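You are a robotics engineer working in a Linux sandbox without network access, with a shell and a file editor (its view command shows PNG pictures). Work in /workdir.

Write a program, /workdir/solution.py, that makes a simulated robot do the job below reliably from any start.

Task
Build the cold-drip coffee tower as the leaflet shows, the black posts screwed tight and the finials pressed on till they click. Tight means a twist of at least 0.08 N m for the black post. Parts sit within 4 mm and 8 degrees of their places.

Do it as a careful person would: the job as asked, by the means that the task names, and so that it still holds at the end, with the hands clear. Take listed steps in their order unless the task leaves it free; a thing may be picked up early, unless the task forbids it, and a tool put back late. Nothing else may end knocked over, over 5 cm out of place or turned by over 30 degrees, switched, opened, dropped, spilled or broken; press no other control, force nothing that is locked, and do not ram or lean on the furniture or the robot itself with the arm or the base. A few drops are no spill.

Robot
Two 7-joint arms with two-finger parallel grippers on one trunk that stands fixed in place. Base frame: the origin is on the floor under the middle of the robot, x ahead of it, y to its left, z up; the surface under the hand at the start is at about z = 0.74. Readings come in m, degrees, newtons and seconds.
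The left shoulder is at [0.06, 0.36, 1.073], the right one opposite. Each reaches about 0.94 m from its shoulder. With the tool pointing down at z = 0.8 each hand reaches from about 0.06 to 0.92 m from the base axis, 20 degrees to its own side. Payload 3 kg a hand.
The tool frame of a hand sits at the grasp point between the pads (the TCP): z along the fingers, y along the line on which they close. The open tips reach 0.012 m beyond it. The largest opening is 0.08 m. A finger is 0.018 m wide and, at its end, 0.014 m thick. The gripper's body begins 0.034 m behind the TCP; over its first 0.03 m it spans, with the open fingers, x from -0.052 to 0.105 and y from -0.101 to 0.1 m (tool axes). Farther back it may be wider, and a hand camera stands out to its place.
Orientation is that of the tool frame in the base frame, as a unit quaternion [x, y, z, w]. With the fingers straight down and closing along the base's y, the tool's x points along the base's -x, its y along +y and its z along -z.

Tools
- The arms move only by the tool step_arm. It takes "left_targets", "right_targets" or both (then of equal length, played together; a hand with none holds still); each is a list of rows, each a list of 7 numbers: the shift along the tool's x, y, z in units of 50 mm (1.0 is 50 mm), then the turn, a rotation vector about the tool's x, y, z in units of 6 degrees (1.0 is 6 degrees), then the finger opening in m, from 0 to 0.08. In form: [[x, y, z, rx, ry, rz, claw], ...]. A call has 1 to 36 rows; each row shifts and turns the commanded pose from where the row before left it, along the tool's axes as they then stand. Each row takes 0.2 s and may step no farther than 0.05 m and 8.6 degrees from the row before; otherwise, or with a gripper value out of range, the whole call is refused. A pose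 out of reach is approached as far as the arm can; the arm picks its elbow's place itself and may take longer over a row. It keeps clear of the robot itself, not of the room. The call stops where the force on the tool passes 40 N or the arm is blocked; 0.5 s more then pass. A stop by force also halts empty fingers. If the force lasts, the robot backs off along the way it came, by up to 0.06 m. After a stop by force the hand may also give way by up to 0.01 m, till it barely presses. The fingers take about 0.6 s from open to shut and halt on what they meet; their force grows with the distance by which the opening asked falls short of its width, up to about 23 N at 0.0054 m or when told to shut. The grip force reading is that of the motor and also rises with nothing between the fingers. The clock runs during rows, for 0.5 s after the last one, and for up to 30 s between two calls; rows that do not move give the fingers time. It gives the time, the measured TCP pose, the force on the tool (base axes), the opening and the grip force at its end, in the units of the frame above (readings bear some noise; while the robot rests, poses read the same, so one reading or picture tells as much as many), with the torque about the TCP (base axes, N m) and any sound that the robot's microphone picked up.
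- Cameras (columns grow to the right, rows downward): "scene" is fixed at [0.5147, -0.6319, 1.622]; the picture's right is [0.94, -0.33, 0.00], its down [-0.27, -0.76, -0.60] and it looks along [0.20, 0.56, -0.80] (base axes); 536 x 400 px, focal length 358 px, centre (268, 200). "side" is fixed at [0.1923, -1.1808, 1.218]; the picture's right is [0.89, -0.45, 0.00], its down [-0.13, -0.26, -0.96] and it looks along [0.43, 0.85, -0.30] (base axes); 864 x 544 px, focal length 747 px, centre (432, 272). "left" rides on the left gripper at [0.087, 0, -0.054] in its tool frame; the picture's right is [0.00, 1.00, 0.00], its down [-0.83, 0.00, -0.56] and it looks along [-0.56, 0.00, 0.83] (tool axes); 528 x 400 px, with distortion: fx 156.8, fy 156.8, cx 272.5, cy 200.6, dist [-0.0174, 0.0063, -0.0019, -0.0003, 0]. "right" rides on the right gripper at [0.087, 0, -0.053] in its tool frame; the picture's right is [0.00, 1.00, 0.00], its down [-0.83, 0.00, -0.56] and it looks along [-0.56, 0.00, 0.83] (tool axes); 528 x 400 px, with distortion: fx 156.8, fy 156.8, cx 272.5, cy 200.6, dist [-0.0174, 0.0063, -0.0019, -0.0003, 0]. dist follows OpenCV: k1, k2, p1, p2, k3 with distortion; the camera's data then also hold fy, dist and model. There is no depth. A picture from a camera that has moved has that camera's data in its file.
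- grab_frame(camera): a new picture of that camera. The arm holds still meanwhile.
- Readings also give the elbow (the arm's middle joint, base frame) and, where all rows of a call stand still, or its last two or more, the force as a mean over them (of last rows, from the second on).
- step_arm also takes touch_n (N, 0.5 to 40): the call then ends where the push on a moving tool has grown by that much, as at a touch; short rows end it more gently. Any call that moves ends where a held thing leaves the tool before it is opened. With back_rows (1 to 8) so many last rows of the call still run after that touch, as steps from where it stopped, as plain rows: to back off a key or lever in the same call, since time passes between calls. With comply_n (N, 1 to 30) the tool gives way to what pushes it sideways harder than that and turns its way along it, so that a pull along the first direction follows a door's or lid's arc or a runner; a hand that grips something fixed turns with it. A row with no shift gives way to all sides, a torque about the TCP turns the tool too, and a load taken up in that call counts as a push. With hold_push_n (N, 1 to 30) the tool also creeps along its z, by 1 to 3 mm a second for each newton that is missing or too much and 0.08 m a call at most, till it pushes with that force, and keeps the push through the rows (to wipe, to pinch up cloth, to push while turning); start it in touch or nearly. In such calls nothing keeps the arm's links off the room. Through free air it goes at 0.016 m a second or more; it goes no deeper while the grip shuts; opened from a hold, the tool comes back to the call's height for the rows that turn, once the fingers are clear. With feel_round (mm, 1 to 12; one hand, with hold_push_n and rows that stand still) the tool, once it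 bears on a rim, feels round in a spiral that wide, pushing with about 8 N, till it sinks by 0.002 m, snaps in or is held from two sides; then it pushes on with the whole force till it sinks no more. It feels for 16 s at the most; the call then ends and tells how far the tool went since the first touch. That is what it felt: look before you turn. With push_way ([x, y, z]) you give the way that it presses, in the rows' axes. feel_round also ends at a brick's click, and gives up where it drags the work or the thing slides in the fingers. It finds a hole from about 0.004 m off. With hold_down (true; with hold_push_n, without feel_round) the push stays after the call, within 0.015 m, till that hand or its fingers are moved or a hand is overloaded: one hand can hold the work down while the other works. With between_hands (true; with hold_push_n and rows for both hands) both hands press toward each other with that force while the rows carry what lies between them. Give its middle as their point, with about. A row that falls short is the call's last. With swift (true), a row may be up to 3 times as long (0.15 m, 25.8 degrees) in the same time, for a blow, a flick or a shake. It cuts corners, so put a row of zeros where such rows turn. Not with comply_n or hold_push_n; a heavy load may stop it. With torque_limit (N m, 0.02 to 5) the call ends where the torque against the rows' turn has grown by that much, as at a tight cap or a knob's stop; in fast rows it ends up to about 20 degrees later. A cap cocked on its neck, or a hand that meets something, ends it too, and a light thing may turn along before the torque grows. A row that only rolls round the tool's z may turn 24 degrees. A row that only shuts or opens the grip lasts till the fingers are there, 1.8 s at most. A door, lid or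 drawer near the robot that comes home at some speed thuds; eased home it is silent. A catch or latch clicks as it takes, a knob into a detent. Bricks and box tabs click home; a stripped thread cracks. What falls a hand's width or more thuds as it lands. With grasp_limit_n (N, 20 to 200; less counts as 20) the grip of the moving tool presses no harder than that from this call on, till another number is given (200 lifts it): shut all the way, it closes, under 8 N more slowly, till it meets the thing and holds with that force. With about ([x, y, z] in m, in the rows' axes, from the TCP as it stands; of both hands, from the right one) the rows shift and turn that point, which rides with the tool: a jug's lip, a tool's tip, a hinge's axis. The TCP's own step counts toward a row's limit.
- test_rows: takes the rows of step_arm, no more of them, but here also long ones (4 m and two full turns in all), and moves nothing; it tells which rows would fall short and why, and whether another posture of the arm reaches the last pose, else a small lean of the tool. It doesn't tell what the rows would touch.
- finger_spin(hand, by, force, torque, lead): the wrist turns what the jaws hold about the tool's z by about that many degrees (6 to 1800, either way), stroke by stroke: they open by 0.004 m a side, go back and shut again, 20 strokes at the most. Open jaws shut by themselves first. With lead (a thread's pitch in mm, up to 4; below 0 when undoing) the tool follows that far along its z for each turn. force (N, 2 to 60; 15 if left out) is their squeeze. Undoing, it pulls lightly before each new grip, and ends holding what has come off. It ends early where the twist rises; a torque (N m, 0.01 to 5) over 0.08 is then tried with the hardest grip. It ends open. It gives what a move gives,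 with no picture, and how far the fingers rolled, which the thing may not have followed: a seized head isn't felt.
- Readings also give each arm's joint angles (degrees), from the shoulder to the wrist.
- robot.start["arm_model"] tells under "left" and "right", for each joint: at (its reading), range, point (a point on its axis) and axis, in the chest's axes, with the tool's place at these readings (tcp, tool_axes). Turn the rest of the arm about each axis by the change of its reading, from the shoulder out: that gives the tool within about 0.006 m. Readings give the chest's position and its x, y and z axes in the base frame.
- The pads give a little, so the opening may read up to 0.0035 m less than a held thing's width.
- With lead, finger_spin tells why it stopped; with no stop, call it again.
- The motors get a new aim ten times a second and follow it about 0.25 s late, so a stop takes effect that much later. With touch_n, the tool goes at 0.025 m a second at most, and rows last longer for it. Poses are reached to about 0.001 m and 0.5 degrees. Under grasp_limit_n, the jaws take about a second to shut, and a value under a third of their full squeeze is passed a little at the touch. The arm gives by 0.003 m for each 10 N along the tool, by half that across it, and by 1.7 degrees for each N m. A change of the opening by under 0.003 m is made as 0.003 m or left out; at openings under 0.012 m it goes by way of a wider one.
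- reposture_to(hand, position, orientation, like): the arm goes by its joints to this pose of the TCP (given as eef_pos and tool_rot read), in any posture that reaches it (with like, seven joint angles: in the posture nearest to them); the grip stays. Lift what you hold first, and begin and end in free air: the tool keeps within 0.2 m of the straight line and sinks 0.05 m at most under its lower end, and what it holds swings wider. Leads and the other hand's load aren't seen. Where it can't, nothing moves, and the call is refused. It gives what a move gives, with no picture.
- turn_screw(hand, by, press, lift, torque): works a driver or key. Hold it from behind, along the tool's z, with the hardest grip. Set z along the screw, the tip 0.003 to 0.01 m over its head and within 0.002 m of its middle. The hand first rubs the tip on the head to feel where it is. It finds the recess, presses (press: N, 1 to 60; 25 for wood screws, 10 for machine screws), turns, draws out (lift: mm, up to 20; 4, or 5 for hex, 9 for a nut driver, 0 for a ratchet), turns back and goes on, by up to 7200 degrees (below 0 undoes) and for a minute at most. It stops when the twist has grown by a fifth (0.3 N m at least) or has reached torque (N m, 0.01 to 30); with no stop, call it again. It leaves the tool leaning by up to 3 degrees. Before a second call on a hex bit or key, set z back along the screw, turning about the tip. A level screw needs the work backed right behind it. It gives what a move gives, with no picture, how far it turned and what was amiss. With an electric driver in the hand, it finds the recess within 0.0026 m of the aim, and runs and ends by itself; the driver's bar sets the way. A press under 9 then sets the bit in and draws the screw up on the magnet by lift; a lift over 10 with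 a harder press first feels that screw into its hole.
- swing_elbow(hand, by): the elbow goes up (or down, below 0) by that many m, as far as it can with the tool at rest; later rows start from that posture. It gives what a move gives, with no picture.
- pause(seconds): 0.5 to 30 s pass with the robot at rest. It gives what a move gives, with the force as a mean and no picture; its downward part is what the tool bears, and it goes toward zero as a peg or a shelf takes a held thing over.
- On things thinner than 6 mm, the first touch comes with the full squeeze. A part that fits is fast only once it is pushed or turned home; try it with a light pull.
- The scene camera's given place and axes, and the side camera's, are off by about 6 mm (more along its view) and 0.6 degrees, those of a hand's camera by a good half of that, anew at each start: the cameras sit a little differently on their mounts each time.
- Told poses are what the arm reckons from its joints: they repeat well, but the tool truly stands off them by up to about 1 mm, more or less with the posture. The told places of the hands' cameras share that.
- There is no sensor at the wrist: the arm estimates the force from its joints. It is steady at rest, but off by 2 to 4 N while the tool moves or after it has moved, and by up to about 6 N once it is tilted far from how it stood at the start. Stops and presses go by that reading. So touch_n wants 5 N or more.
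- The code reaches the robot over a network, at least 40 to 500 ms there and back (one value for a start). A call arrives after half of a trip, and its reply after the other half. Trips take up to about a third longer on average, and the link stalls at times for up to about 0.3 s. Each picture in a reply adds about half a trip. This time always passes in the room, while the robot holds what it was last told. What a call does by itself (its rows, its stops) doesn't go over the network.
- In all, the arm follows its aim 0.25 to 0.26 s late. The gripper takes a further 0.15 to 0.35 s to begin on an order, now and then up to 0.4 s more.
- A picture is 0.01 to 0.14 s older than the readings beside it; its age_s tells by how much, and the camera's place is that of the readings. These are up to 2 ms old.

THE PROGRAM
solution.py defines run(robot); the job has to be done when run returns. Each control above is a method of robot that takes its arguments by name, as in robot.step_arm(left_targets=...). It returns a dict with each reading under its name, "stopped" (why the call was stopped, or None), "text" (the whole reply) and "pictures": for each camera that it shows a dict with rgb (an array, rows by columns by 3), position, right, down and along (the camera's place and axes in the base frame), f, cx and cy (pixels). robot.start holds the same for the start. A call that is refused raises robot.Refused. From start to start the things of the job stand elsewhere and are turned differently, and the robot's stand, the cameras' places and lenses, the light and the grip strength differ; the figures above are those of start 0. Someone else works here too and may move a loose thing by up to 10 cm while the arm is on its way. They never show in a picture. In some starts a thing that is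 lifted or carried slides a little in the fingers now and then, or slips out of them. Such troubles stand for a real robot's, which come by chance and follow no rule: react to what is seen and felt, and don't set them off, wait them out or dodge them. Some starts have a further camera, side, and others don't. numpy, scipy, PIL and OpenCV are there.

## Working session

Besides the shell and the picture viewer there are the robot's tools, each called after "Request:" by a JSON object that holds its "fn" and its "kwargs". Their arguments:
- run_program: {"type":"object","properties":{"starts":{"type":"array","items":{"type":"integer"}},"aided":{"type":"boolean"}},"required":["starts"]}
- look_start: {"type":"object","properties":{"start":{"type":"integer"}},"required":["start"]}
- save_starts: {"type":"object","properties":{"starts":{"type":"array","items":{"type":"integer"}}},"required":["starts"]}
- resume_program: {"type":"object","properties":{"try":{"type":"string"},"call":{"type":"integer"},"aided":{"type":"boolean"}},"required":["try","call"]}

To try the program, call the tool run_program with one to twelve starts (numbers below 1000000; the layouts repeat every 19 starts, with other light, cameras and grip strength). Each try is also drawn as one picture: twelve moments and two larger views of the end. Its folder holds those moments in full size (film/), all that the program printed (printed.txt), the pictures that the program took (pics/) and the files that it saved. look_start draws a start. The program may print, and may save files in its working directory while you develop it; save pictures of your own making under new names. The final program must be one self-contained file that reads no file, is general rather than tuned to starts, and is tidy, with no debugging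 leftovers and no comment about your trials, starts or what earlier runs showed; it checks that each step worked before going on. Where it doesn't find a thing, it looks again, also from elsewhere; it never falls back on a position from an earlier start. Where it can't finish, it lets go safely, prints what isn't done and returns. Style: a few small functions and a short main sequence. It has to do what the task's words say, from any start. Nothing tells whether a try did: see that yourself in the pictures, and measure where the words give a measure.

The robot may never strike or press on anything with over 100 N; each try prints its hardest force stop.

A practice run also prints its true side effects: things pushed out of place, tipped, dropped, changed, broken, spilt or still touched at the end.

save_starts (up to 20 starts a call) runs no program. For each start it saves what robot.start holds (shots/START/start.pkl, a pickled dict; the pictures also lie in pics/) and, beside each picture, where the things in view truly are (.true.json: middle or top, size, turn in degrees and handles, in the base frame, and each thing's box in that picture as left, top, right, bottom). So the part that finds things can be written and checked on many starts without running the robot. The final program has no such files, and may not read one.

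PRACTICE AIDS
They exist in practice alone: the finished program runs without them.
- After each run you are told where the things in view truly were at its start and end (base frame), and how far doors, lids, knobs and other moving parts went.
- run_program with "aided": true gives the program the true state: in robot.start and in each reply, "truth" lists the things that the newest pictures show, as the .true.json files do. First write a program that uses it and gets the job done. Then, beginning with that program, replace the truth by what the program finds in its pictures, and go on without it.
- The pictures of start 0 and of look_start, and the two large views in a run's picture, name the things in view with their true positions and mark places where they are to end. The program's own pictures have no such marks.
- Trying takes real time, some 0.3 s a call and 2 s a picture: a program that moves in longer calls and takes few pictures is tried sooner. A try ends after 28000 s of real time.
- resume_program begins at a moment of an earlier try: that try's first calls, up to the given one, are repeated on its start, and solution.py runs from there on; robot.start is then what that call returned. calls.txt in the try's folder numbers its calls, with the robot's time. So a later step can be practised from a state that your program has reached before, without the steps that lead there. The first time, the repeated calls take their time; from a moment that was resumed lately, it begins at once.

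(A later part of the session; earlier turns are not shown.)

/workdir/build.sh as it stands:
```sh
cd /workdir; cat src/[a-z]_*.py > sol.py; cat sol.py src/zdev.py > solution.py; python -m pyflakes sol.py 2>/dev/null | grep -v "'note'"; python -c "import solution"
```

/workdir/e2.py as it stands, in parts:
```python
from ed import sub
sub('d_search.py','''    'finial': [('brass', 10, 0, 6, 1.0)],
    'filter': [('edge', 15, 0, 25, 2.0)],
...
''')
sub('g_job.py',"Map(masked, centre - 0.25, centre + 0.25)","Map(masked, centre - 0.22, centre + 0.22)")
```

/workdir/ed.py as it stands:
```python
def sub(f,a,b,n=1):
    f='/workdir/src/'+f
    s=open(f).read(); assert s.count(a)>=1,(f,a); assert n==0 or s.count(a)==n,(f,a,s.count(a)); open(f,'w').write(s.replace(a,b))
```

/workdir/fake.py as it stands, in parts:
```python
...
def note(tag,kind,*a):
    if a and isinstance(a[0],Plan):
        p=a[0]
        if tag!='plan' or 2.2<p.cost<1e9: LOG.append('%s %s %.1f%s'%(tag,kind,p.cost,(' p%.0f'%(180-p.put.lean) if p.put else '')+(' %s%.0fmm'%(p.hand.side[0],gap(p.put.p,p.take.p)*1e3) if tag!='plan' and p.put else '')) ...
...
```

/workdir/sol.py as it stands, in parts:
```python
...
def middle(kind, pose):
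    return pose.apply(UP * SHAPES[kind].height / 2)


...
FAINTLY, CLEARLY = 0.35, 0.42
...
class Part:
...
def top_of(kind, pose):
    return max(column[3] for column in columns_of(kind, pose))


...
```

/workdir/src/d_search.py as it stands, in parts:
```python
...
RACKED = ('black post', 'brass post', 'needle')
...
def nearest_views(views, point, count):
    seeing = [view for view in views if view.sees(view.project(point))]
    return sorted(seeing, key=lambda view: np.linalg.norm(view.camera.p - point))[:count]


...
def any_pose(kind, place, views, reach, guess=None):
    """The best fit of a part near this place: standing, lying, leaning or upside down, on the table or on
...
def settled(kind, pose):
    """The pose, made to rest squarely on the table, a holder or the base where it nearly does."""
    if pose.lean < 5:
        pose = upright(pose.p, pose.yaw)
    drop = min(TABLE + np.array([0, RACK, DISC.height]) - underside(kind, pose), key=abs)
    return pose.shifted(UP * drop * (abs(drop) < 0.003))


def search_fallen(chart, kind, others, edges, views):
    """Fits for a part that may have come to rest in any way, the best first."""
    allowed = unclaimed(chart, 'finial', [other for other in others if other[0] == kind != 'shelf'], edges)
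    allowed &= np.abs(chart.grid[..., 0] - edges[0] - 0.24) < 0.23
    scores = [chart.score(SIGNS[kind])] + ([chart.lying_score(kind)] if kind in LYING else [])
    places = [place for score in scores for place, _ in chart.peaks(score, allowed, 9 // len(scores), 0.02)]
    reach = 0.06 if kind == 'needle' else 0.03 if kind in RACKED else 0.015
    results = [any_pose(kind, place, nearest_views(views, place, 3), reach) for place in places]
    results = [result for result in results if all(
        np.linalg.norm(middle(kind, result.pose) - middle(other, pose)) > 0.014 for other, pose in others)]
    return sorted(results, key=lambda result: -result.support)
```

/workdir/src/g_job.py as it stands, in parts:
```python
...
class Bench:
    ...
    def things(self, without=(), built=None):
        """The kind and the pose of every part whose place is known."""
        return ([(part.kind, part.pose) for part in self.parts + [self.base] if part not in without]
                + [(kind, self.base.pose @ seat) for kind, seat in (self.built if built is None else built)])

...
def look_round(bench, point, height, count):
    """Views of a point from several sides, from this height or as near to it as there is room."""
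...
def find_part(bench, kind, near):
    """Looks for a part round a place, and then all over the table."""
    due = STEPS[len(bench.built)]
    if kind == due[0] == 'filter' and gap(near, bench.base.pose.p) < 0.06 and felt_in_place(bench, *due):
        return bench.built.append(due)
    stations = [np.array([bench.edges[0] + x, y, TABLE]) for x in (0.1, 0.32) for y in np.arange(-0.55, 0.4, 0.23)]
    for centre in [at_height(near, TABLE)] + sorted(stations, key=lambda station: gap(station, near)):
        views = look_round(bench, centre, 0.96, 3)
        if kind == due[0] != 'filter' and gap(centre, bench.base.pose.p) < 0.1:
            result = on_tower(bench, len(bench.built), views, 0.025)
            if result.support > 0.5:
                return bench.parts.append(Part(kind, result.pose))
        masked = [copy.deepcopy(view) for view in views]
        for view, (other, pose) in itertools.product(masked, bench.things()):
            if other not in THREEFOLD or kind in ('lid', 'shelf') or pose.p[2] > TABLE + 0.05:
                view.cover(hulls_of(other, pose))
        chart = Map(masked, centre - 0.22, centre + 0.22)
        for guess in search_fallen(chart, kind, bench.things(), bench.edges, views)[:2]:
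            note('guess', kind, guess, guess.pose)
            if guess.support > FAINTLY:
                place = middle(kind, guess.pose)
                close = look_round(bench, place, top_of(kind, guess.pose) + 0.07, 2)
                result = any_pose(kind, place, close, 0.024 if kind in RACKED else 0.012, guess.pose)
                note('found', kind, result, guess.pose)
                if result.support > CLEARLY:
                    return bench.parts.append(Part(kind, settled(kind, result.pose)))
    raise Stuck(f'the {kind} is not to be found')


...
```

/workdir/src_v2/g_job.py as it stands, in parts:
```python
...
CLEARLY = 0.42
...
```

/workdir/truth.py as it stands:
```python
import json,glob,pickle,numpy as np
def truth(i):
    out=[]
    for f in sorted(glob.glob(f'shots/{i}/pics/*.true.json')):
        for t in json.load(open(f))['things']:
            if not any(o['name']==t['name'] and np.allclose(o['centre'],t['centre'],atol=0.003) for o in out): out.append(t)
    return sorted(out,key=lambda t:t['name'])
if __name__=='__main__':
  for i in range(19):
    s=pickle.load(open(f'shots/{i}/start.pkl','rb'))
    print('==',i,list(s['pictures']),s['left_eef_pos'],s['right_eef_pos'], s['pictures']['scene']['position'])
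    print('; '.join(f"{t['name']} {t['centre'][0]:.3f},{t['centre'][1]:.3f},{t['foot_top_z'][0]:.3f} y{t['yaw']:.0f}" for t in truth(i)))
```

View /workdir/pics/a.png

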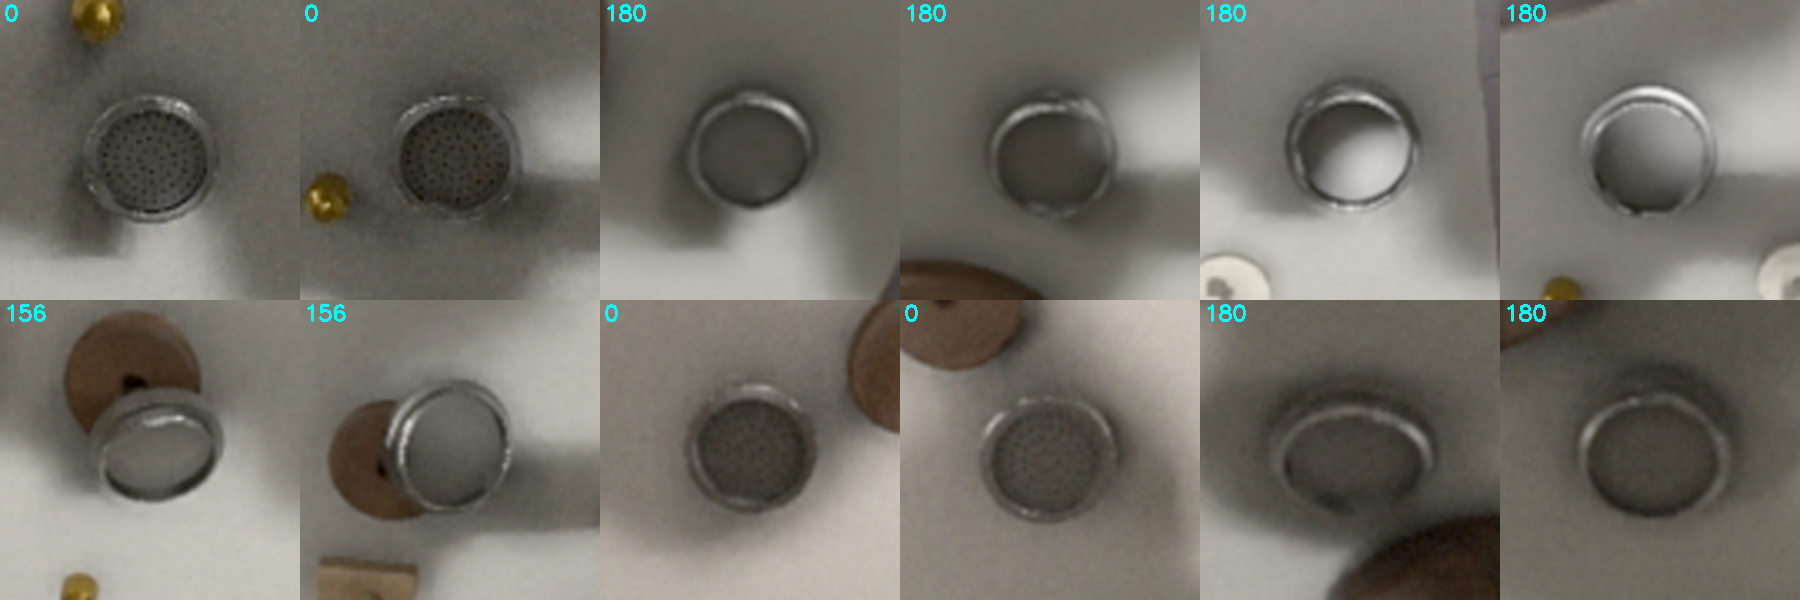

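```bash
cd /workdir && cat > e3.py <<'EOF'
from ed import sub
sub('d_search.py','''    results = [any_pose(kind, place, nearest_views(views, place, 3), reach) for place in places]
    results = [result for result in results if all(
        np.linalg.norm(middle(kind, result.pose) - middle(other, pose)) > 0.014 for other, pose in others)]
    return sorted(results, key=lambda result: -result.support)
''','''    results = [any_pose(kind, place, nearest_views(views, place, 3), reach) for place in places]
    claimed = [middle(*other) for other in others]
    for result in sorted(results, key=lambda result: -result.support):
        if result.support > FAINTLY and np.linalg.norm(claimed - middle(kind, result.pose), axis=1).min() > 0.014:
            claimed.append(middle(kind, result.pose))
            yield result
''')
sub('d_search.py','''    """Fits for a part that may have come to rest in any way, the best first."""''','''    """Yields fits for a part that may have come to rest in any way, the best first."""''')
sub('g_job.py','''        for guess in search_fallen(chart, kind, bench.things(), bench.edges, views)[:2]:
            note('guess', kind, guess, guess.pose)
            if guess.support > FAINTLY:
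                place = middle(kind, guess.pose)
                close = look_round(bench, place, top_of(kind, guess.pose) + 0.07, 2)
                result = any_pose(kind, place, close, 0.024 if kind in RACKED else 0.012, guess.pose)
                note('found', kind, result, guess.pose)
                if result.support > CLEARLY:
                    return bench.parts.append(Part(kind, settled(kind, result.pose)))
''','''        for guess in itertools.islice(search_fallen(chart, kind, bench.things(), bench.edges, views), 2):
            note('guess', kind, guess, guess.pose)
            place = middle(kind, guess.pose)
            close = look_round(bench, place, top_of(kind, guess.pose) + 0.07, 2)
            result = any_pose(kind, place, close, 0.024 if kind in RACKED else 0.012, guess.pose)
            note('found', kind, result, guess.pose)
            if result.support > CLEARLY:
                return bench.parts.append(Part(kind, settled(kind, result.pose)))
''')
EOF
python e3.py && sh build.sh && sed -n 60,100p fake.py | cut -c1-220; cat t32.py | head -30 | cut -c1-200
```

```text
    while sum(p.kind=='finial' for p in parts)<3:
        q=np.array([front+rng.uniform(.05,.38),rng.uniform(-.55,-.05),.74])
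        if all(gap(q,p.pose.p)>CORES[p.kind]+.05+.04*(p.kind=='shelf') for p in parts): parts.append(Part('finial',Pose(q)))
    return parts,front
def surveyed(l):
    import glob,os
    if os.path.exists(f'states/{l}.pkl'):
        st=pickle.load(open(f'states/{l}.pkl','rb')); return [Part(k,Pose(p,R)) for k,p,R in st['parts']],st['edges'][0]
RAD={'base':.084,'shelf':.077,'carafe':.038,'flask':.036,'cup':.029,'sprinkler':.029,'lid':.028,'filter':.02,'finial':.01,'needle':.027}
def random_layout(rng):
  while True:
    front=rng.uniform(.38,.49); b=np.array([front+rng.uniform(.2,.32),rng.uniform(-.2,.055),.74])
    parts=[Part('base',upright(b,rng.uniform(0,360)))]; c=b+[rng.uniform(-.12,.08),rng.uniform(.35,.44),.012]; R=upright(c,rng.uniform(-30,10))
    parts+=[Part(k,Pose(R.apply([x,y,0]))) for k,y in(('brass post',-.026),('black post',.026)) for x in(-.06,0,.06)]
    for k,n in COUNTS.items():
        if k in('base','brass post','black post'): continue
        for _ in range(n):
            for t in range(200):
                y=rng.uniform(0,.3) if k=='shelf' else rng.uniform(-.29,-.15) if k=='needle' else rng.uniform(-.5,.15)
                q=np.array([b[0]+rng.uniform(-.16,.08) if k=='needle' else front+rng.uniform(.045,.42),b[1]+y,.74])
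                if all(gap(q,p.pose.p)>RAD.get(p.kind,.025)+RAD[k]+.022+.02*(p.kind=='base') for p in parts) and gap(q,(.06,.36 if k=='shelf' else -.36))<(.83 if k=='shelf' else .89):
                    parts.append(Part(k,upright(q+UP*.012*(k=='needle'),rng.uniform(0,360)*(k=='shelf')))); break
    if len(parts)==19: return parts,front
def topple(B,rng,kind):
    p=B.of_kind(kind)[0]
    for t in range(500):
        q=resting(kind,at_height(p.pose.p,TABLE)+np.r_[rng.normal(0,.07,2),0],rng.uniform(0,360),180 if kind=='cup' and rng.random()<.5 else LYING[kind]); c=np.array(columns_of(kind,q))
        if (beside(c,B.room([p]).columns)-c[:,2:3]).min()>.002 and c[:,0].min()>B.edges[0]+.01 and c[:,0].max()<B.edges[0]+.44 and c[:,1].max()<B.walls[1]-.03: p.pose=q; LOG.append('[%s falls %.0f]'%(kind,q.lean)); retur
if __name__=='__main__':
  FALL=os.environ.get('FALL')
  for i in map(int,sys.argv[1:]):
    rng=np.random.default_rng(i); LOG=[]; t0=time.time()
    parts,front=layout(i%19,rng) if i<1000 else random_layout(rng)
    if i<1000 and (st:=surveyed(i%19)): parts,front=st
    F=Fake(pickle.load(open(f'shots/{i%19}/start.pkl','rb'))); B=F.b=Bench(F); F.cur=None; F.bad={}; F.flying=False; F.cpu=0
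    B.base=[p for p in parts if p.kind=='base'][0]; B.parts=[p for p in parts if p is not B.base]; B.edges=(front,min(p.pose.p[1] for p in parts)-.1,.6)
    B.holders=holder_columns(B.things()); B.walls=front+.45,max(p.pose.p[1] for p in parts)+.11
    F.someone=rng.integers(1,22) if i>=19 else -1
    fall=rng.choice([n for n,(k,_) in enumerate(STEPS) if k in LYING]) if FALL else -1
    try:
        for n in range(len(STEPS)):
from dv import *
import glob
out={}
for d in sorted(glob.glob('runs/014_*')):
    R=Rec(d[5:]); number=-1; last=None
    for i,f in enumerate(R.fits):
        if f[1]=='check':
            base=R.fits[i-1][4]; rel=base.inverse()@f[3]
            n=min(range(18),key=lambda n:np.linalg.norm(STEPS[n][1].p-rel.p)+(STEPS[n][0]!=f[2])); kind,seat=STEPS[n]
            shape=Group([(SHAPES[kind],seat)],tower_of(STEPS[:n]).members); v=[R.view(f[0])]
            still=fit(shape,base,v,[.002,.002,.001,0,0,0])
            # same test on the earlier picture in which the part is not there yet
            prev=[g for g in R.fits[:i] if g[1]=='check' and g[2]!=kind or g[1]=='check' and gap(g[3].p,f[3].p)>.02]
            none=fit(shape,R.fits[R.fits.index(prev[-1])-1][4],[R.view(prev[-1][0])],[.002,.002,.001,0,0,0]).support if prev else np.nan
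            out.setdefault(kind,[]).append((still.support,np.linalg.norm(still.pose.p-base.p)*1e3,f[5]-still.support,none))
for k,x in out.items():
    x=np.array(x); print('%-11s'%k,len(x),'sup',np.percentile(x[:,0],[0,10,50]),'move',np.percentile(x[:,1],[50,90,100]),'gain',np.percentile(x[:,2],[90,100]),'absent',np.nanpercentile(x[:,3],[50,90,1
```

```bash
cd /workdir && sed -n 100,125p fake.py | cut -c1-250; (OMP_NUM_THREADS=1 timeout 500 python fake.py 0 1 2 3 4 5 25 > o0.txt 2>&1 &  OMP_NUM_THREADS=1 timeout 500 python fake.py 6 7 8 9 10 11 31 > o1.txt 2>&1; wait); cut -c1-260 o0.txt o1.txt
```

```text
        for n in range(len(STEPS)):
            if n==fall: topple(B,rng,STEPS[n][0])
            sol.persist(B,sol.install,n)
            if FALL and n==fall and STEPS[n][0]!=STEPS[min(n+1,17)][0]: break
            if FALL and n<fall: LOG.clear()
        sol.withdraw(B)
    except Exception as e:
        import traceback; LOG.append('EXC %r %s'%(e,traceback.format_exc().split('\n')[-4:-2] if not isinstance(e,Stuck) else ''))
    print(i,'%.0fs cpu%.0f/%.1f'%(F.t,time.time()-t0,F.cpu),'; '.join(LOG),F.bad or '',flush=True)
0 460s cpu19/1.6 slide base 0.0 p0 l81mm 
1 503s cpu22/1.3 aside carafe 0.0 p0 r440mm; slide base 0.6 p0 r130mm; plan sprinkler 2.7 p21; aside shelf 1.6 p14 l258mm; plan finial 46.5 p7; aside flask 0.1 p0 r226mm 
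2 468s cpu19/1.0 slide base 0.0 p0 r10mm; aside carafe 2.3 p21 r310mm; plan finial 4.9 p21; plan lid 3.1 p14 
3 437s cpu21/1.6  
4 473s cpu27/1.3 slide base 0.3 p0 l58mm; plan finial 21.4 p0; aside finial 3.4 p28 l134mm 
5 441s cpu18/1.6 slide base 0.1 p0 l36mm; plan lid 2.6 p21 
25 506s cpu31/1.4 aside sprinkler 0.0 p0 r181mm; slide base 1.0 p0 r133mm; aside finial 0.4 p0 r179mm; aside carafe 1.8 p14 r256mm; [cup moved] 
6 493s cpu36/1.8 aside sprinkler 0.0 p0 r181mm; slide base 1.0 p0 r133mm; aside finial 0.4 p0 r179mm; aside carafe 1.8 p14 r256mm 
7 443s cpu23/1.9 slide base 0.0 p0 l28mm 
8 442s cpu21/1.5 aside finial 2.0 p14 r172mm 
9 407s cpu20/1.3  {'finial': array([99., 92.,  3., 43.])}
10 489s cpu19/1.4 slide base 0.0 p0 l85mm; aside filter 5.6 p42 r484mm; plan cup 2.7 p21 
11 488s cpu23/1.3 aside cup 0.0 p0 r369mm; aside finial 0.0 p0 r291mm; slide base 0.1 p0 r184mm; aside carafe 2.5 p21 r213mm; plan flask 2.4 p21 
31 445s cpu20/1.5 [carafe moved] 
```

```bash
cd /workdir && sh build.sh && tail -3 solution.py | cut -c1-100
```

```text
    try: return _install(bench,number)
    except Stuck:
        REC['states']['stuck']=dict(edges=bench.edges,walls=bench.walls,holders=bench.holders,built=
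```

Request:
{"fn": "run_program", "kwargs": {"starts": [152,153,154,155,156,157,158,159,160,161,162,163], "aided": true}}

```text
start 152: the program ran to its end; ended at 985 s after 362 calls; force stops 0; side effects: none; picture: runs/016_start152/film.png
truly, at the start (base frame, m): tower base middle [0.745, -0.04, 0.756], turned -86.0 degrees; three-armed shelf middle [0.561, 0.147, 0.745], turned 175.0 degrees; three-armed shelf middle [0.799, 0.153, 0.745], turned 72.0 degrees; brass post middle [0.681, 0.35, 0.805], turned -118.0 degrees; brass post middle [0.734, 0.322, 0.805], turned -118.0 degrees; brass post middle [0.787, 0.294, 0.805], turned -118.0 degrees; small carafe middle [0.579, -0.055, 0.784], turned -22.0 degrees; grounds cup middle [0.854, -0.19, 0.77], turned 39.0 degrees; ceramic filter middle [0.691, -0.198, 0.765], turned 110.0 degrees; sprinkler plate middle [0.534, -0.217, 0.747], turned -167.0 degrees; water flask middle [0.787, -0.446, 0.788], turned 136.0 degrees; flask lid middle [0.565, -0.401, 0.748], turned -80.0 degrees; drip needle middle [0.718, -0.328, 0.813], turned -82.0 degrees; black post middle [0.706, 0.396, 0.816], turned -118.0 degrees; brass finial middle [0.783, -0.221, 0.75], turned 131.0 degrees; black post middle [0.758, 0.368, 0.816], turned -118.0 degrees
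truly, at the end (base frame, m): tower base middle [0.699, 0.026, 0.756], turned -93.0 degrees; three-armed shelf middle [0.69, 0.012, 0.965], turned 147.0 degrees; three-armed shelf middle [0.69, 0.012, 0.869], turned 147.0 degrees; brass post middle [0.67, 0.083, 0.927], turned -111.0 degrees; brass post middle [0.664, -0.028, 0.927], turned -121.0 degrees; brass post middle [0.763, 0.023, 0.927], turned -111.0 degrees; small carafe middle [0.699, 0.026, 0.804], turned -56.0 degrees; grounds cup middle [0.699, 0.026, 0.89], turned -135.0 degrees; ceramic filter middle [0.7, 0.026, 0.888], turned 128.0 degrees; sprinkler plate middle [0.699, 0.025, 0.922], turned -161.0 degrees; water flask middle [0.7, 0.026, 1.004], turned 173.0 degrees; flask lid middle [0.701, 0.026, 1.054], turned -51.0 degrees; drip needle middle [0.7, 0.025, 1.017], turned 85.0 degrees; black post middle [0.763, 0.022, 0.824], turned 149.0 degrees; brass finial middle [0.67, 0.083, 0.981], turned 158.0 degrees; black post middle [0.664, -0.028, 0.824], turned -171.0 degrees

start 153: the program ran to its end; ended at 1059 s after 388 calls; force stops 0; side effects: none; picture: runs/016_start153/film.png
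truly, at the start (base frame, m): tower base middle [0.759, -0.126, 0.756], turned 29.0 degrees; three-armed shelf middle [0.644, 0.113, 0.745], turned 74.0 degrees; three-armed shelf middle [0.828, 0.078, 0.745], turned 86.0 degrees; brass post middle [0.766, 0.255, 0.805], turned -99.0 degrees; brass post middle [0.825, 0.246, 0.805], turned -99.0 degrees; brass post middle [0.884, 0.237, 0.805], turned -99.0 degrees; small carafe middle [0.579, -0.077, 0.784], turned 75.0 degrees; grounds cup middle [0.674, -0.459, 0.77], turned -27.0 degrees; ceramic filter middle [0.553, -0.285, 0.765], turned -123.0 degrees; sprinkler plate middle [0.892, -0.487, 0.747], turned -96.0 degrees; water flask middle [0.843, -0.313, 0.788], turned 149.0 degrees; flask lid middle [0.564, -0.389, 0.748], turned 28.0 degrees; drip needle middle [0.695, -0.342, 0.813], turned -84.0 degrees; black post middle [0.773, 0.307, 0.816], turned -99.0 degrees; brass finial middle [0.733, -0.278, 0.75], turned -83.0 degrees; black post middle [0.833, 0.298, 0.816], turned -99.0 degrees
truly, at the end (base frame, m): tower base middle [0.659, -0.057, 0.756], turned 51.0 degrees; three-armed shelf middle [0.646, -0.048, 0.869], turned 51.0 degrees; three-armed shelf middle [0.657, -0.073, 0.965], turned 171.0 degrees; brass post middle [0.719, -0.034, 0.927], turned -117.0 degrees; brass post middle [0.609, -0.017, 0.927], turned -118.0 degrees; brass post middle [0.649, -0.12, 0.927], turned -68.0 degrees; small carafe middle [0.659, -0.057, 0.804], turned 66.0 degrees; grounds cup middle [0.659, -0.058, 0.89], turned 54.0 degrees; ceramic filter middle [0.658, -0.058, 0.888], turned -102.0 degrees; sprinkler plate middle [0.659, -0.057, 0.922], turned 125.0 degrees; water flask middle [0.661,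 -0.057, 1.004], turned -179.0 degrees; flask lid middle [0.66, -0.057, 1.054], turned 59.0 degrees; drip needle middle [0.66, -0.057, 1.017], turned -52.0 degrees; black post middle [0.609, -0.017, 0.824], turned -88.0 degrees; brass finial middle [0.609, -0.017, 0.981], turned -62.0 degrees; black post middle [0.719, -0.034, 0.824], turned -74.0 degrees

start 154: the program ran to its end; ended at 1014 s after 384 calls; force stops 0; side effects: none; picture: runs/016_start154/film.png
truly, at the start (base frame, m): tower base middle [0.681, -0.029, 0.756], turned 7.0 degrees; three-armed shelf middle [0.622, 0.247, 0.745], turned 5.0 degrees; three-armed shelf middle [0.854, 0.198, 0.745], turned -155.0 degrees; brass post middle [0.597, 0.356, 0.805], turned -69.0 degrees; brass post middle [0.653, 0.377, 0.805], turned -69.0 degrees; brass post middle [0.71, 0.398, 0.805], turned -69.0 degrees; small carafe middle [0.877, -0.122, 0.784], turned -141.0 degrees; grounds cup middle [0.887, -0.399, 0.77], turned 128.0 degrees; ceramic filter middle [0.581, 0.129, 0.765], turned -19.0 degrees; sprinkler plate middle [0.718, -0.197, 0.747], turned 131.0 degrees; water flask middle [0.598, -0.393, 0.788], turned -179.0 degrees; flask lid middle [0.889, -0.287, 0.748], turned -73.0 degrees; drip needle middle [0.757, -0.297, 0.813], turned -122.0 degrees; black post middle [0.579, 0.405, 0.816], turned -69.0 degrees; brass finial middle [0.656, -0.282, 0.75], turned -140.0 degrees; black post middle [0.635, 0.426, 0.816], turned -69.0 degrees
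truly, at the end (base frame, m): tower base middle [0.672, -0.029, 0.756], turned 4.0 degrees; three-armed shelf middle [0.671, -0.013, 0.965], turned 4.0 degrees; three-armed shelf middle [0.659, -0.038, 0.869], turned 124.0 degrees; brass post middle [0.667, 0.034, 0.927], turned -115.0 degrees; brass post middle [0.62, -0.065, 0.927], turned -145.0 degrees; brass post middle [0.73, -0.057, 0.927], turned -45.0 degrees; small carafe middle [0.673, -0.029, 0.804], turned 30.0 degrees; grounds cup middle [0.672, -0.029, 0.89], turned 13.0 degrees; ceramic filter middle [0.672, -0.028, 0.888], turned 25.0 degrees; sprinkler plate middle [0.672, -0.029, 0.922], turned 96.0 degrees; water flask middle [0.673, -0.028, 1.004], turned -152.0 degrees; flask lid middle [0.673, -0.029, 1.054], turned 91.0 degrees; drip needle middle [0.672, -0.029, 1.017], turned -108.0 degrees; black post middle [0.667, 0.035, 0.824], turned -75.0 degrees; brass finial middle [0.62, -0.065, 0.981], turned -136.0 degrees; black post middle [0.619, -0.065, 0.824], turned -113.0 degrees

start 155: the program ran to its end; ended at 1269 s after 540 calls; force stops 0; side effects: none; picture: runs/016_start155/film.png
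truly, at the start (base frame, m): tower base middle [0.717, 0.055, 0.756], turned 170.0 degrees; three-armed shelf middle [0.523, 0.068, 0.745], turned 96.0 degrees; three-armed shelf middle [0.589, 0.255, 0.745], turned -107.0 degrees; brass post middle [0.665, 0.387, 0.805], turned -64.0 degrees; brass post middle [0.718, 0.413, 0.805], turned -64.0 degrees; brass post middle [0.772, 0.439, 0.805], turned -64.0 degrees; small carafe middle [0.823, -0.28, 0.784], turned -131.0 degrees; grounds cup middle [0.511, -0.344, 0.77], turned 122.0 degrees; ceramic filter middle [0.517, -0.176, 0.765], turned -87.0 degrees; sprinkler plate middle [0.738, -0.123, 0.747], turned -168.0 degrees; water flask middle [0.769, -0.426, 0.788], turned 147.0 degrees; flask lid middle [0.633, -0.352, 0.748], turned 120.0 degrees; drip needle middle [0.66, -0.233, 0.813], turned -86.0 degrees; black post middle [0.642, 0.433, 0.816], turned -64.0 degrees; brass finial middle [0.547, -0.272, 0.75], turned -154.0 degrees; black post middle [0.696, 0.46, 0.816], turned -64.0 degrees
truly, at the end (base frame, m): tower base middle [0.716, 0.055, 0.756], turned 169.0 degrees; three-armed shelf middle [0.713, 0.039, 0.869], turned 169.0 degrees; three-armed shelf middle [0.731, 0.061, 0.965], turned -71.0 degrees; brass post middle [0.704, -0.008, 0.927], turned -88.0 degrees; brass post middle [0.777, 0.076, 0.927], turned -115.0 degrees; brass post middle [0.667, 0.098, 0.927], turned -85.0 degrees; small carafe middle [0.716, 0.056, 0.804], turned -112.0 degrees; grounds cup middle [0.717, 0.055, 0.89], turned 152.0 degrees; ceramic filter middle [0.717, 0.056, 0.888], turned -78.0 degrees; sprinkler plate middle [0.717, 0.055, 0.922], turned -118.0 degrees; water flask middle [0.717, 0.056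, 1.004], turned -84.0 degrees; flask lid middle [0.717, 0.055, 1.054], turned -142.0 degrees; drip needle middle [0.718, 0.055, 1.017], turned 83.0 degrees; black post middle [0.776, 0.076, 0.824], turned -64.0 degrees; brass finial middle [0.667, 0.098, 0.981], turned -145.0 degrees; black post middle [0.667, 0.097, 0.824], turned -75.0 degrees

start 156: the program ran to its end; ended at 1030 s after 409 calls; force stops 0; side effects: none; picture: runs/016_start156/film.png
truly, at the start (base frame, m): tower base middle [0.729, -0.042, 0.756], turned -102.0 degrees; three-armed shelf middle [0.522, -0.007, 0.745], turned -164.0 degrees; three-armed shelf middle [0.739, 0.161, 0.745], turned 65.0 degrees; brass post middle [0.566, 0.305, 0.805], turned -62.0 degrees; brass post middle [0.619, 0.334, 0.805], turned -62.0 degrees; brass post middle [0.672, 0.362, 0.805], turned -62.0 degrees; small carafe middle [0.799, -0.205, 0.784], turned -167.0 degrees; grounds cup middle [0.804, -0.371, 0.77], turned -47.0 degrees; ceramic filter middle [0.504, -0.159, 0.765], turned 90.0 degrees; sprinkler plate middle [0.467, -0.415, 0.747], turned 35.0 degrees; water flask middle [0.603, -0.2, 0.788], turned 94.0 degrees; flask lid middle [0.623, -0.398, 0.748], turned 95.0 degrees; drip needle middle [0.667, -0.308, 0.813], turned -79.0 degrees; black post middle [0.542, 0.351, 0.816], turned -62.0 degrees; brass finial middle [0.495, -0.276, 0.75], turned -97.0 degrees; black post middle [0.595, 0.379, 0.816], turned -62.0 degrees
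truly, at the end (base frame, m): tower base middle [0.691, -0.008, 0.756], turned -89.0 degrees; three-armed shelf middle [0.684, -0.022, 0.965], turned 152.0 degrees; three-armed shelf middle [0.683, 0.007, 0.869], turned 32.0 degrees; brass post middle [0.756, -0.006, 0.927], turned -120.0 degrees; brass post middle [0.658, 0.047, 0.927], turned -121.0 degrees; brass post middle [0.661, -0.064, 0.927], turned 30.0 degrees; small carafe middle [0.691, -0.008, 0.804], turned -175.0 degrees; grounds cup middle [0.693, -0.007, 0.89], turned -16.0 degrees; ceramic filter middle [0.692, -0.008, 0.888], turned 122.0 degrees; sprinkler plate middle [0.692, -0.007, 0.922], turned 76.0 degrees; water flask middle [0.691, -0.008, 1.004], turned 136.0 degrees; flask lid middle [0.691, -0.008, 1.054], turned 96.0 degrees; drip needle middle [0.691, -0.008, 1.017], turned -47.0 degrees; black post middle [0.755, -0.006, 0.824], turned -79.0 degrees; brass finial middle [0.658, 0.047, 0.981], turned -91.0 degrees; black post middle [0.658, 0.047, 0.824], turned -81.0 degrees

start 157: the program ran to its end; ended at 1004 s after 389 calls; force stops 1, the hardest at 40 N; side effects: none; picture: runs/016_start157/film.png
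truly, at the start (base frame, m): tower base middle [0.681, -0.071, 0.756], turned -91.0 degrees; three-armed shelf middle [0.467, 0.164, 0.745], turned 75.0 degrees; three-armed shelf middle [0.751, 0.109, 0.745], turned -95.0 degrees; brass post middle [0.635, 0.232, 0.805], turned -63.0 degrees; brass post middle [0.688, 0.259, 0.805], turned -63.0 degrees; brass post middle [0.742, 0.286, 0.805], turned -63.0 degrees; small carafe middle [0.787, -0.247, 0.784], turned 6.0 degrees; grounds cup middle [0.484, -0.5, 0.77], turned -88.0 degrees; ceramic filter middle [0.502, -0.013, 0.765], turned -50.0 degrees; sprinkler plate middle [0.542, -0.201, 0.747], turned 86.0 degrees; water flask middle [0.713, -0.614, 0.788], turned -175.0 degrees; flask lid middle [0.894, -0.42, 0.748], turned -16.0 degrees; drip needle middle [0.675, -0.355, 0.813], turned -106.0 degrees; black post middle [0.611, 0.278, 0.816], turned -63.0 degrees; brass finial middle [0.441, -0.206, 0.75], turned -102.0 degrees; black post middle [0.665, 0.305, 0.816], turned -63.0 degrees
truly, at the end (base frame, m): tower base middle [0.657, -0.048, 0.756], turned -87.0 degrees; three-armed shelf middle [0.65, -0.062, 0.965], turned 154.0 degrees; three-armed shelf middle [0.674, -0.046, 0.869], turned -86.0 degrees; brass post middle [0.721, -0.044, 0.927], turned -100.0 degrees; brass post middle [0.622, 0.006, 0.927], turned -129.0 degrees; brass post middle [0.629, -0.106, 0.927], turned 180.0 degrees; small carafe middle [0.658, -0.047, 0.804], turned 10.0 degrees; grounds cup middle [0.658, -0.048, 0.89], turned -45.0 degrees; ceramic filter middle [0.658, -0.048, 0.888], turned -57.0 degrees; sprinkler plate middle [0.657, -0.048, 0.922], turned 99.0 degrees; water flask middle [0.657,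 -0.047, 1.004], turned -132.0 degrees; flask lid middle [0.657, -0.047, 1.054], turned -173.0 degrees; drip needle middle [0.656, -0.047, 1.017], turned -82.0 degrees; black post middle [0.721, -0.044, 0.824], turned -91.0 degrees; brass finial middle [0.622, 0.006, 0.981], turned -88.0 degrees; black post middle [0.622, 0.005, 0.824], turned -90.0 degrees

start 158: the program ran to its end; ended at 1085 s after 402 calls; force stops 0; side effects: none; picture: runs/016_start158/film.png
truly, at the start (base frame, m): tower base middle [0.786, -0.08, 0.756], turned -92.0 degrees; three-armed shelf middle [0.638, 0.122, 0.745], turned 89.0 degrees; three-armed shelf middle [0.824, 0.108, 0.745], turned -101.0 degrees; brass post middle [0.633, 0.234, 0.805], turned -76.0 degrees; brass post middle [0.692, 0.248, 0.805], turned -76.0 degrees; brass post middle [0.75, 0.263, 0.805], turned -76.0 degrees; small carafe middle [0.889, -0.294, 0.784], turned -150.0 degrees; grounds cup middle [0.568, -0.416, 0.77], turned -67.0 degrees; ceramic filter middle [0.644, -0.22, 0.765], turned 0.0 degrees; sprinkler plate middle [0.582, -0.085, 0.747], turned 49.0 degrees; water flask middle [0.808, -0.421, 0.788], turned 5.0 degrees; flask lid middle [0.694, -0.576, 0.748], turned 57.0 degrees; drip needle middle [0.652, -0.34, 0.813], turned -80.0 degrees; black post middle [0.621, 0.284, 0.816], turned -76.0 degrees; brass finial middle [0.696, -0.213, 0.75], turned 138.0 degrees; black post middle [0.679, 0.299, 0.816], turned -76.0 degrees
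truly, at the end (base frame, m): tower base middle [0.684, -0.025, 0.756], turned -60.0 degrees; three-armed shelf middle [0.67, -0.016, 0.965], turned 61.0 degrees; three-armed shelf middle [0.698, -0.016, 0.869], turned -59.0 degrees; brass post middle [0.684, -0.088, 0.927], turned -156.0 degrees; brass post middle [0.628, 0.007, 0.927], turned -77.0 degrees; brass post middle [0.739, 0.008, 0.927], turned -76.0 degrees; small carafe middle [0.683, -0.025, 0.804], turned 138.0 degrees; grounds cup middle [0.685, -0.024, 0.89], turned -38.0 degrees; ceramic filter middle [0.684, -0.024, 0.888], turned -9.0 degrees; sprinkler plate middle [0.685, -0.024, 0.922], turned 23.0 degrees; water flask middle [0.685, -0.024, 1.004], turned 36.0 degrees; flask lid middle [0.685, -0.023, 1.054], turned 108.0 degrees; drip needle middle [0.684, -0.023, 1.017], turned -49.0 degrees; black post middle [0.739, 0.008, 0.824], turned -86.0 degrees; brass finial middle [0.628, 0.007, 0.981], turned 118.0 degrees; black post middle [0.628, 0.007, 0.824], turned -96.0 degrees

start 159: the program ran to its end; ended at 1397 s after 552 calls; force stops 0; side effects: none; picture: runs/016_start159/film.png
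truly, at the start (base frame, m): tower base middle [0.689, -0.051, 0.756], turned -89.0 degrees; three-armed shelf middle [0.506, 0.157, 0.745], turned -78.0 degrees; three-armed shelf middle [0.662, 0.196, 0.745], turned -96.0 degrees; brass post middle [0.664, 0.315, 0.805], turned -66.0 degrees; brass post middle [0.719, 0.34, 0.805], turned -66.0 degrees; brass post middle [0.774, 0.364, 0.805], turned -66.0 degrees; small carafe middle [0.675, -0.211, 0.784], turned -160.0 degrees; grounds cup middle [0.514, -0.484, 0.77], turned 128.0 degrees; ceramic filter middle [0.475, -0.035, 0.765], turned 149.0 degrees; sprinkler plate middle [0.877, -0.332, 0.747], turned 103.0 degrees; water flask middle [0.746, -0.502, 0.788], turned 61.0 degrees; flask lid middle [0.507, -0.175, 0.748], turned 91.0 degrees; drip needle middle [0.659, -0.313, 0.813], turned -94.0 degrees; black post middle [0.643, 0.363, 0.816], turned -66.0 degrees; brass finial middle [0.6, -0.31, 0.75], turned -23.0 degrees; black post middle [0.698, 0.387, 0.816], turned -66.0 degrees
truly, at the end (base frame, m): tower base middle [0.671, -0.031, 0.756], turned -85.0 degrees; three-armed shelf middle [0.665, -0.045, 0.869], turned 155.0 degrees; three-armed shelf middle [0.688, -0.029, 0.965], turned -85.0 degrees; brass post middle [0.736, -0.026, 0.927], turned -112.0 degrees; brass post middle [0.635, 0.022, 0.927], turned -112.0 degrees; brass post middle [0.644, -0.089, 0.927], turned 178.0 degrees; small carafe middle [0.672, -0.031, 0.804], turned 94.0 degrees; grounds cup middle [0.672, -0.031, 0.89], turned 171.0 degrees; ceramic filter middle [0.672, -0.031, 0.888], turned 133.0 degrees; sprinkler plate middle [0.672, -0.031, 0.922], turned -13.0 degrees; water flask middle [0.671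, -0.03, 1.004], turned 96.0 degrees; flask lid middle [0.671, -0.03, 1.054], turned 96.0 degrees; drip needle middle [0.671, -0.03, 1.017], turned -70.0 degrees; black post middle [0.735, -0.026, 0.824], turned -81.0 degrees; brass finial middle [0.644, -0.089, 0.981], turned -143.0 degrees; black post middle [0.635, 0.022, 0.824], turned -82.0 degrees

start 160: the program ran to its end; ended at 1523 s after 612 calls; force stops 0; side effects: none; picture: runs/016_start160/film.png
truly, at the start (base frame, m): tower base middle [0.68, -0.048, 0.756], turned -86.0 degrees; three-armed shelf middle [0.57, 0.176, 0.745], turned -84.0 degrees; three-armed shelf middle [0.757, 0.165, 0.745], turned -100.0 degrees; brass post middle [0.705, 0.332, 0.805], turned -107.0 degrees; brass post middle [0.763, 0.315, 0.805], turned -107.0 degrees; brass post middle [0.82, 0.297, 0.805], turned -107.0 degrees; small carafe middle [0.747, -0.206, 0.784], turned 8.0 degrees; grounds cup middle [0.799, -0.462, 0.77], turned 30.0 degrees; ceramic filter middle [0.675, -0.433, 0.765], turned -119.0 degrees; sprinkler plate middle [0.775, -0.339, 0.747], turned -52.0 degrees; water flask middle [0.587, -0.532, 0.788], turned -72.0 degrees; flask lid middle [0.563, -0.33, 0.748], turned -96.0 degrees; drip needle middle [0.663, -0.207, 0.813], turned -95.0 degrees; black post middle [0.72, 0.382, 0.816], turned -107.0 degrees; brass finial middle [0.542, -0.026, 0.75], turned -138.0 degrees; black post middle [0.777, 0.364, 0.816], turned -107.0 degrees
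truly, at the end (base frame, m): tower base middle [0.68, -0.048, 0.756], turned -86.0 degrees; three-armed shelf middle [0.696, -0.046, 0.869], turned -86.0 degrees; three-armed shelf middle [0.673, -0.063, 0.965], turned 154.0 degrees; brass post middle [0.743, -0.043, 0.927], turned -112.0 degrees; brass post middle [0.644, 0.005, 0.927], turned -109.0 degrees; brass post middle [0.651, -0.105, 0.927], turned 137.0 degrees; small carafe middle [0.68, -0.048, 0.804], turned -17.0 degrees; grounds cup middle [0.68, -0.048, 0.89], turned 65.0 degrees; sprinkler plate middle [0.68, -0.048, 0.922], turned -27.0 degrees; water flask middle [0.68, -0.048, 1.004], turned -22.0 degrees; flask lid middle [0.679, -0.048, 1.054], turned -72.0 degrees; drip needle middle [0.679, -0.048, 1.017], turned -151.0 degrees; black post middle [0.652, -0.105, 0.824], turned 52.0 degrees; brass finial middle [0.644, 0.005, 0.981], turned -124.0 degrees; black post middle [0.644, 0.005, 0.824], turned -74.0 degrees; brass finial middle [0.651, -0.105, 0.981], turned 123.0 degrees

start 161: the program ran to its end; ended at 956 s after 351 calls; force stops 0; side effects: none; picture: runs/016_start161/film.png
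truly, at the start (base frame, m): tower base middle [0.63, -0.099, 0.756], turned -95.0 degrees; three-armed shelf middle [0.483, 0.106, 0.745], turned -123.0 degrees; three-armed shelf middle [0.689, 0.148, 0.745], turned -164.0 degrees; brass post middle [0.585, 0.274, 0.805], turned -70.0 degrees; brass post middle [0.642, 0.294, 0.805], turned -70.0 degrees; brass post middle [0.698, 0.315, 0.805], turned -70.0 degrees; small carafe middle [0.718, -0.262, 0.784], turned -169.0 degrees; grounds cup middle [0.618, -0.485, 0.77], turned 171.0 degrees; ceramic filter middle [0.773, -0.143, 0.765], turned -68.0 degrees; sprinkler plate middle [0.467, -0.066, 0.747], turned 31.0 degrees; water flask middle [0.502, -0.592, 0.788], turned 26.0 degrees; flask lid middle [0.815, -0.359, 0.748], turned 81.0 degrees; drip needle middle [0.523, -0.35, 0.813], turned -103.0 degrees; black post middle [0.567, 0.323, 0.816], turned -70.0 degrees; brass finial middle [0.636, -0.236, 0.75], turned -72.0 degrees; black post middle [0.624, 0.343, 0.816], turned -70.0 degrees
truly, at the end (base frame, m): tower base middle [0.627, -0.1, 0.756], turned -96.0 degrees; three-armed shelf middle [0.644, -0.101, 0.869], turned -96.0 degrees; three-armed shelf middle [0.618, -0.113, 0.965], turned 144.0 degrees; brass post middle [0.601, -0.042, 0.927], turned -117.0 degrees; brass post middle [0.59, -0.152, 0.927], turned -136.0 degrees; brass post middle [0.691, -0.106, 0.927], turned -26.0 degrees; small carafe middle [0.628, -0.099, 0.804], turned 175.0 degrees; grounds cup middle [0.628, -0.099, 0.89], turned -131.0 degrees; ceramic filter middle [0.627, -0.1, 0.888], turned -55.0 degrees; sprinkler plate middle [0.628, -0.1, 0.922], turned 35.0 degrees; water flask middle [0.628,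 -0.099, 1.004], turned 80.0 degrees; flask lid middle [0.628, -0.099, 1.054], turned 105.0 degrees; drip needle middle [0.627, -0.099, 1.017], turned -79.0 degrees; black post middle [0.601, -0.042, 0.824], turned -97.0 degrees; brass finial middle [0.589, -0.152, 0.981], turned -178.0 degrees; black post middle [0.589, -0.152, 0.824], turned -96.0 degrees

start 162: the program ran to its end; ended at 1365 s after 536 calls; force stops 0; side effects: none; picture: runs/016_start162/film.png
truly, at the start (base frame, m): tower base middle [0.75, -0.046, 0.756], turned -85.0 degrees; three-armed shelf middle [0.654, 0.177, 0.745], turned 111.0 degrees; three-armed shelf middle [0.833, 0.164, 0.745], turned -15.0 degrees; brass post middle [0.669, 0.312, 0.805], turned -58.0 degrees; brass post middle [0.72, 0.344, 0.805], turned -58.0 degrees; brass post middle [0.77, 0.377, 0.805], turned -58.0 degrees; small carafe middle [0.589, -0.099, 0.784], turned 112.0 degrees; grounds cup middle [0.906, -0.374, 0.77], turned -132.0 degrees; ceramic filter middle [0.891, -0.033, 0.765], turned 138.0 degrees; sprinkler plate middle [0.859, -0.254, 0.747], turned -120.0 degrees; water flask middle [0.748, -0.546, 0.788], turned 168.0 degrees; flask lid middle [0.644, -0.306, 0.748], turned 180.0 degrees; drip needle middle [0.637, -0.199, 0.813], turned -109.0 degrees; black post middle [0.641, 0.356, 0.816], turned -58.0 degrees; brass finial middle [0.682, -0.43, 0.75], turned 86.0 degrees; black post middle [0.692, 0.388, 0.816], turned -58.0 degrees
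truly, at the end (base frame, m): tower base middle [0.697, 0.013, 0.756], turned -83.0 degrees; three-armed shelf middle [0.691, -0.002, 0.965], turned 156.0 degrees; three-armed shelf middle [0.713, 0.015, 0.869], turned -83.0 degrees; brass post middle [0.761, 0.02, 0.927], turned -91.0 degrees; brass post middle [0.659, 0.065, 0.927], turned -101.0 degrees; brass post middle [0.671, -0.046, 0.927], turned 120.0 degrees; small carafe middle [0.697, 0.013, 0.804], turned 49.0 degrees; grounds cup middle [0.697, 0.013, 0.89], turned 35.0 degrees; ceramic filter middle [0.697, 0.013, 0.888], turned -115.0 degrees; sprinkler plate middle [0.697, 0.013, 0.922], turned 148.0 degrees; water flask middle [0.697, 0.013, 1.004], turned -145.0 degrees; flask lid middle [0.697, 0.012, 1.054], turned -108.0 degrees; drip needle middle [0.698, 0.012, 1.017], turned 18.0 degrees; black post middle [0.76, 0.02, 0.824], turned -89.0 degrees; brass finial middle [0.761, 0.02, 0.981], turned -57.0 degrees; black post middle [0.659, 0.064, 0.824], turned -79.0 degrees

start 163: the program ran to its end; ended at 1138 s after 401 calls; force stops 0; side effects: none; picture: runs/016_start163/film.png
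truly, at the start (base frame, m): tower base middle [0.775, -0.2, 0.756], turned 152.0 degrees; three-armed shelf middle [0.575, 0.075, 0.745], turned -100.0 degrees; three-armed shelf middle [0.787, 0.069, 0.745], turned -124.0 degrees; brass post middle [0.662, 0.205, 0.805], turned -78.0 degrees; brass post middle [0.721, 0.217, 0.805], turned -78.0 degrees; brass post middle [0.78, 0.23, 0.805], turned -78.0 degrees; small carafe middle [0.908, -0.421, 0.784], turned -157.0 degrees; grounds cup middle [0.59, -0.16, 0.77], turned -98.0 degrees; ceramic filter middle [0.618, -0.275, 0.765], turned -97.0 degrees; sprinkler plate middle [0.542, -0.297, 0.747], turned 3.0 degrees; water flask middle [0.887, -0.593, 0.788], turned 122.0 degrees; flask lid middle [0.556, -0.456, 0.748], turned 32.0 degrees; drip needle middle [0.794, -0.399, 0.813], turned -109.0 degrees; black post middle [0.652, 0.256, 0.816], turned -78.0 degrees; brass finial middle [0.616, -0.067, 0.75], turned -98.0 degrees; black post middle [0.711, 0.268, 0.816], turned -78.0 degrees
truly, at the end (base frame, m): tower base middle [0.646, -0.074, 0.756], turned 163.0 degrees; three-armed shelf middle [0.663, -0.07, 0.965], turned -77.0 degrees; three-armed shelf middle [0.642, -0.089, 0.869], turned 163.0 degrees; brass post middle [0.628, -0.135, 0.927], turned -175.0 degrees; brass post middle [0.603, -0.027, 0.927], turned -86.0 degrees; brass post middle [0.709, -0.059, 0.927], turned -85.0 degrees; small carafe middle [0.647, -0.073, 0.804], turned 65.0 degrees; grounds cup middle [0.648, -0.073, 0.89], turned -95.0 degrees; ceramic filter middle [0.647, -0.074, 0.888], turned -79.0 degrees; sprinkler plate middle [0.648, -0.074, 0.922], turned 15.0 degrees; water flask middle [0.648, -0.074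, 1.004], turned -5.0 degrees; flask lid middle [0.648, -0.074, 1.054], turned 67.0 degrees; drip needle middle [0.648, -0.074, 1.017], turned -87.0 degrees; black post middle [0.603, -0.027, 0.824], turned -103.0 degrees; brass finial middle [0.603, -0.027, 0.981], turned -86.0 degrees; black post middle [0.709, -0.059, 0.824], turned -80.0 degrees
```

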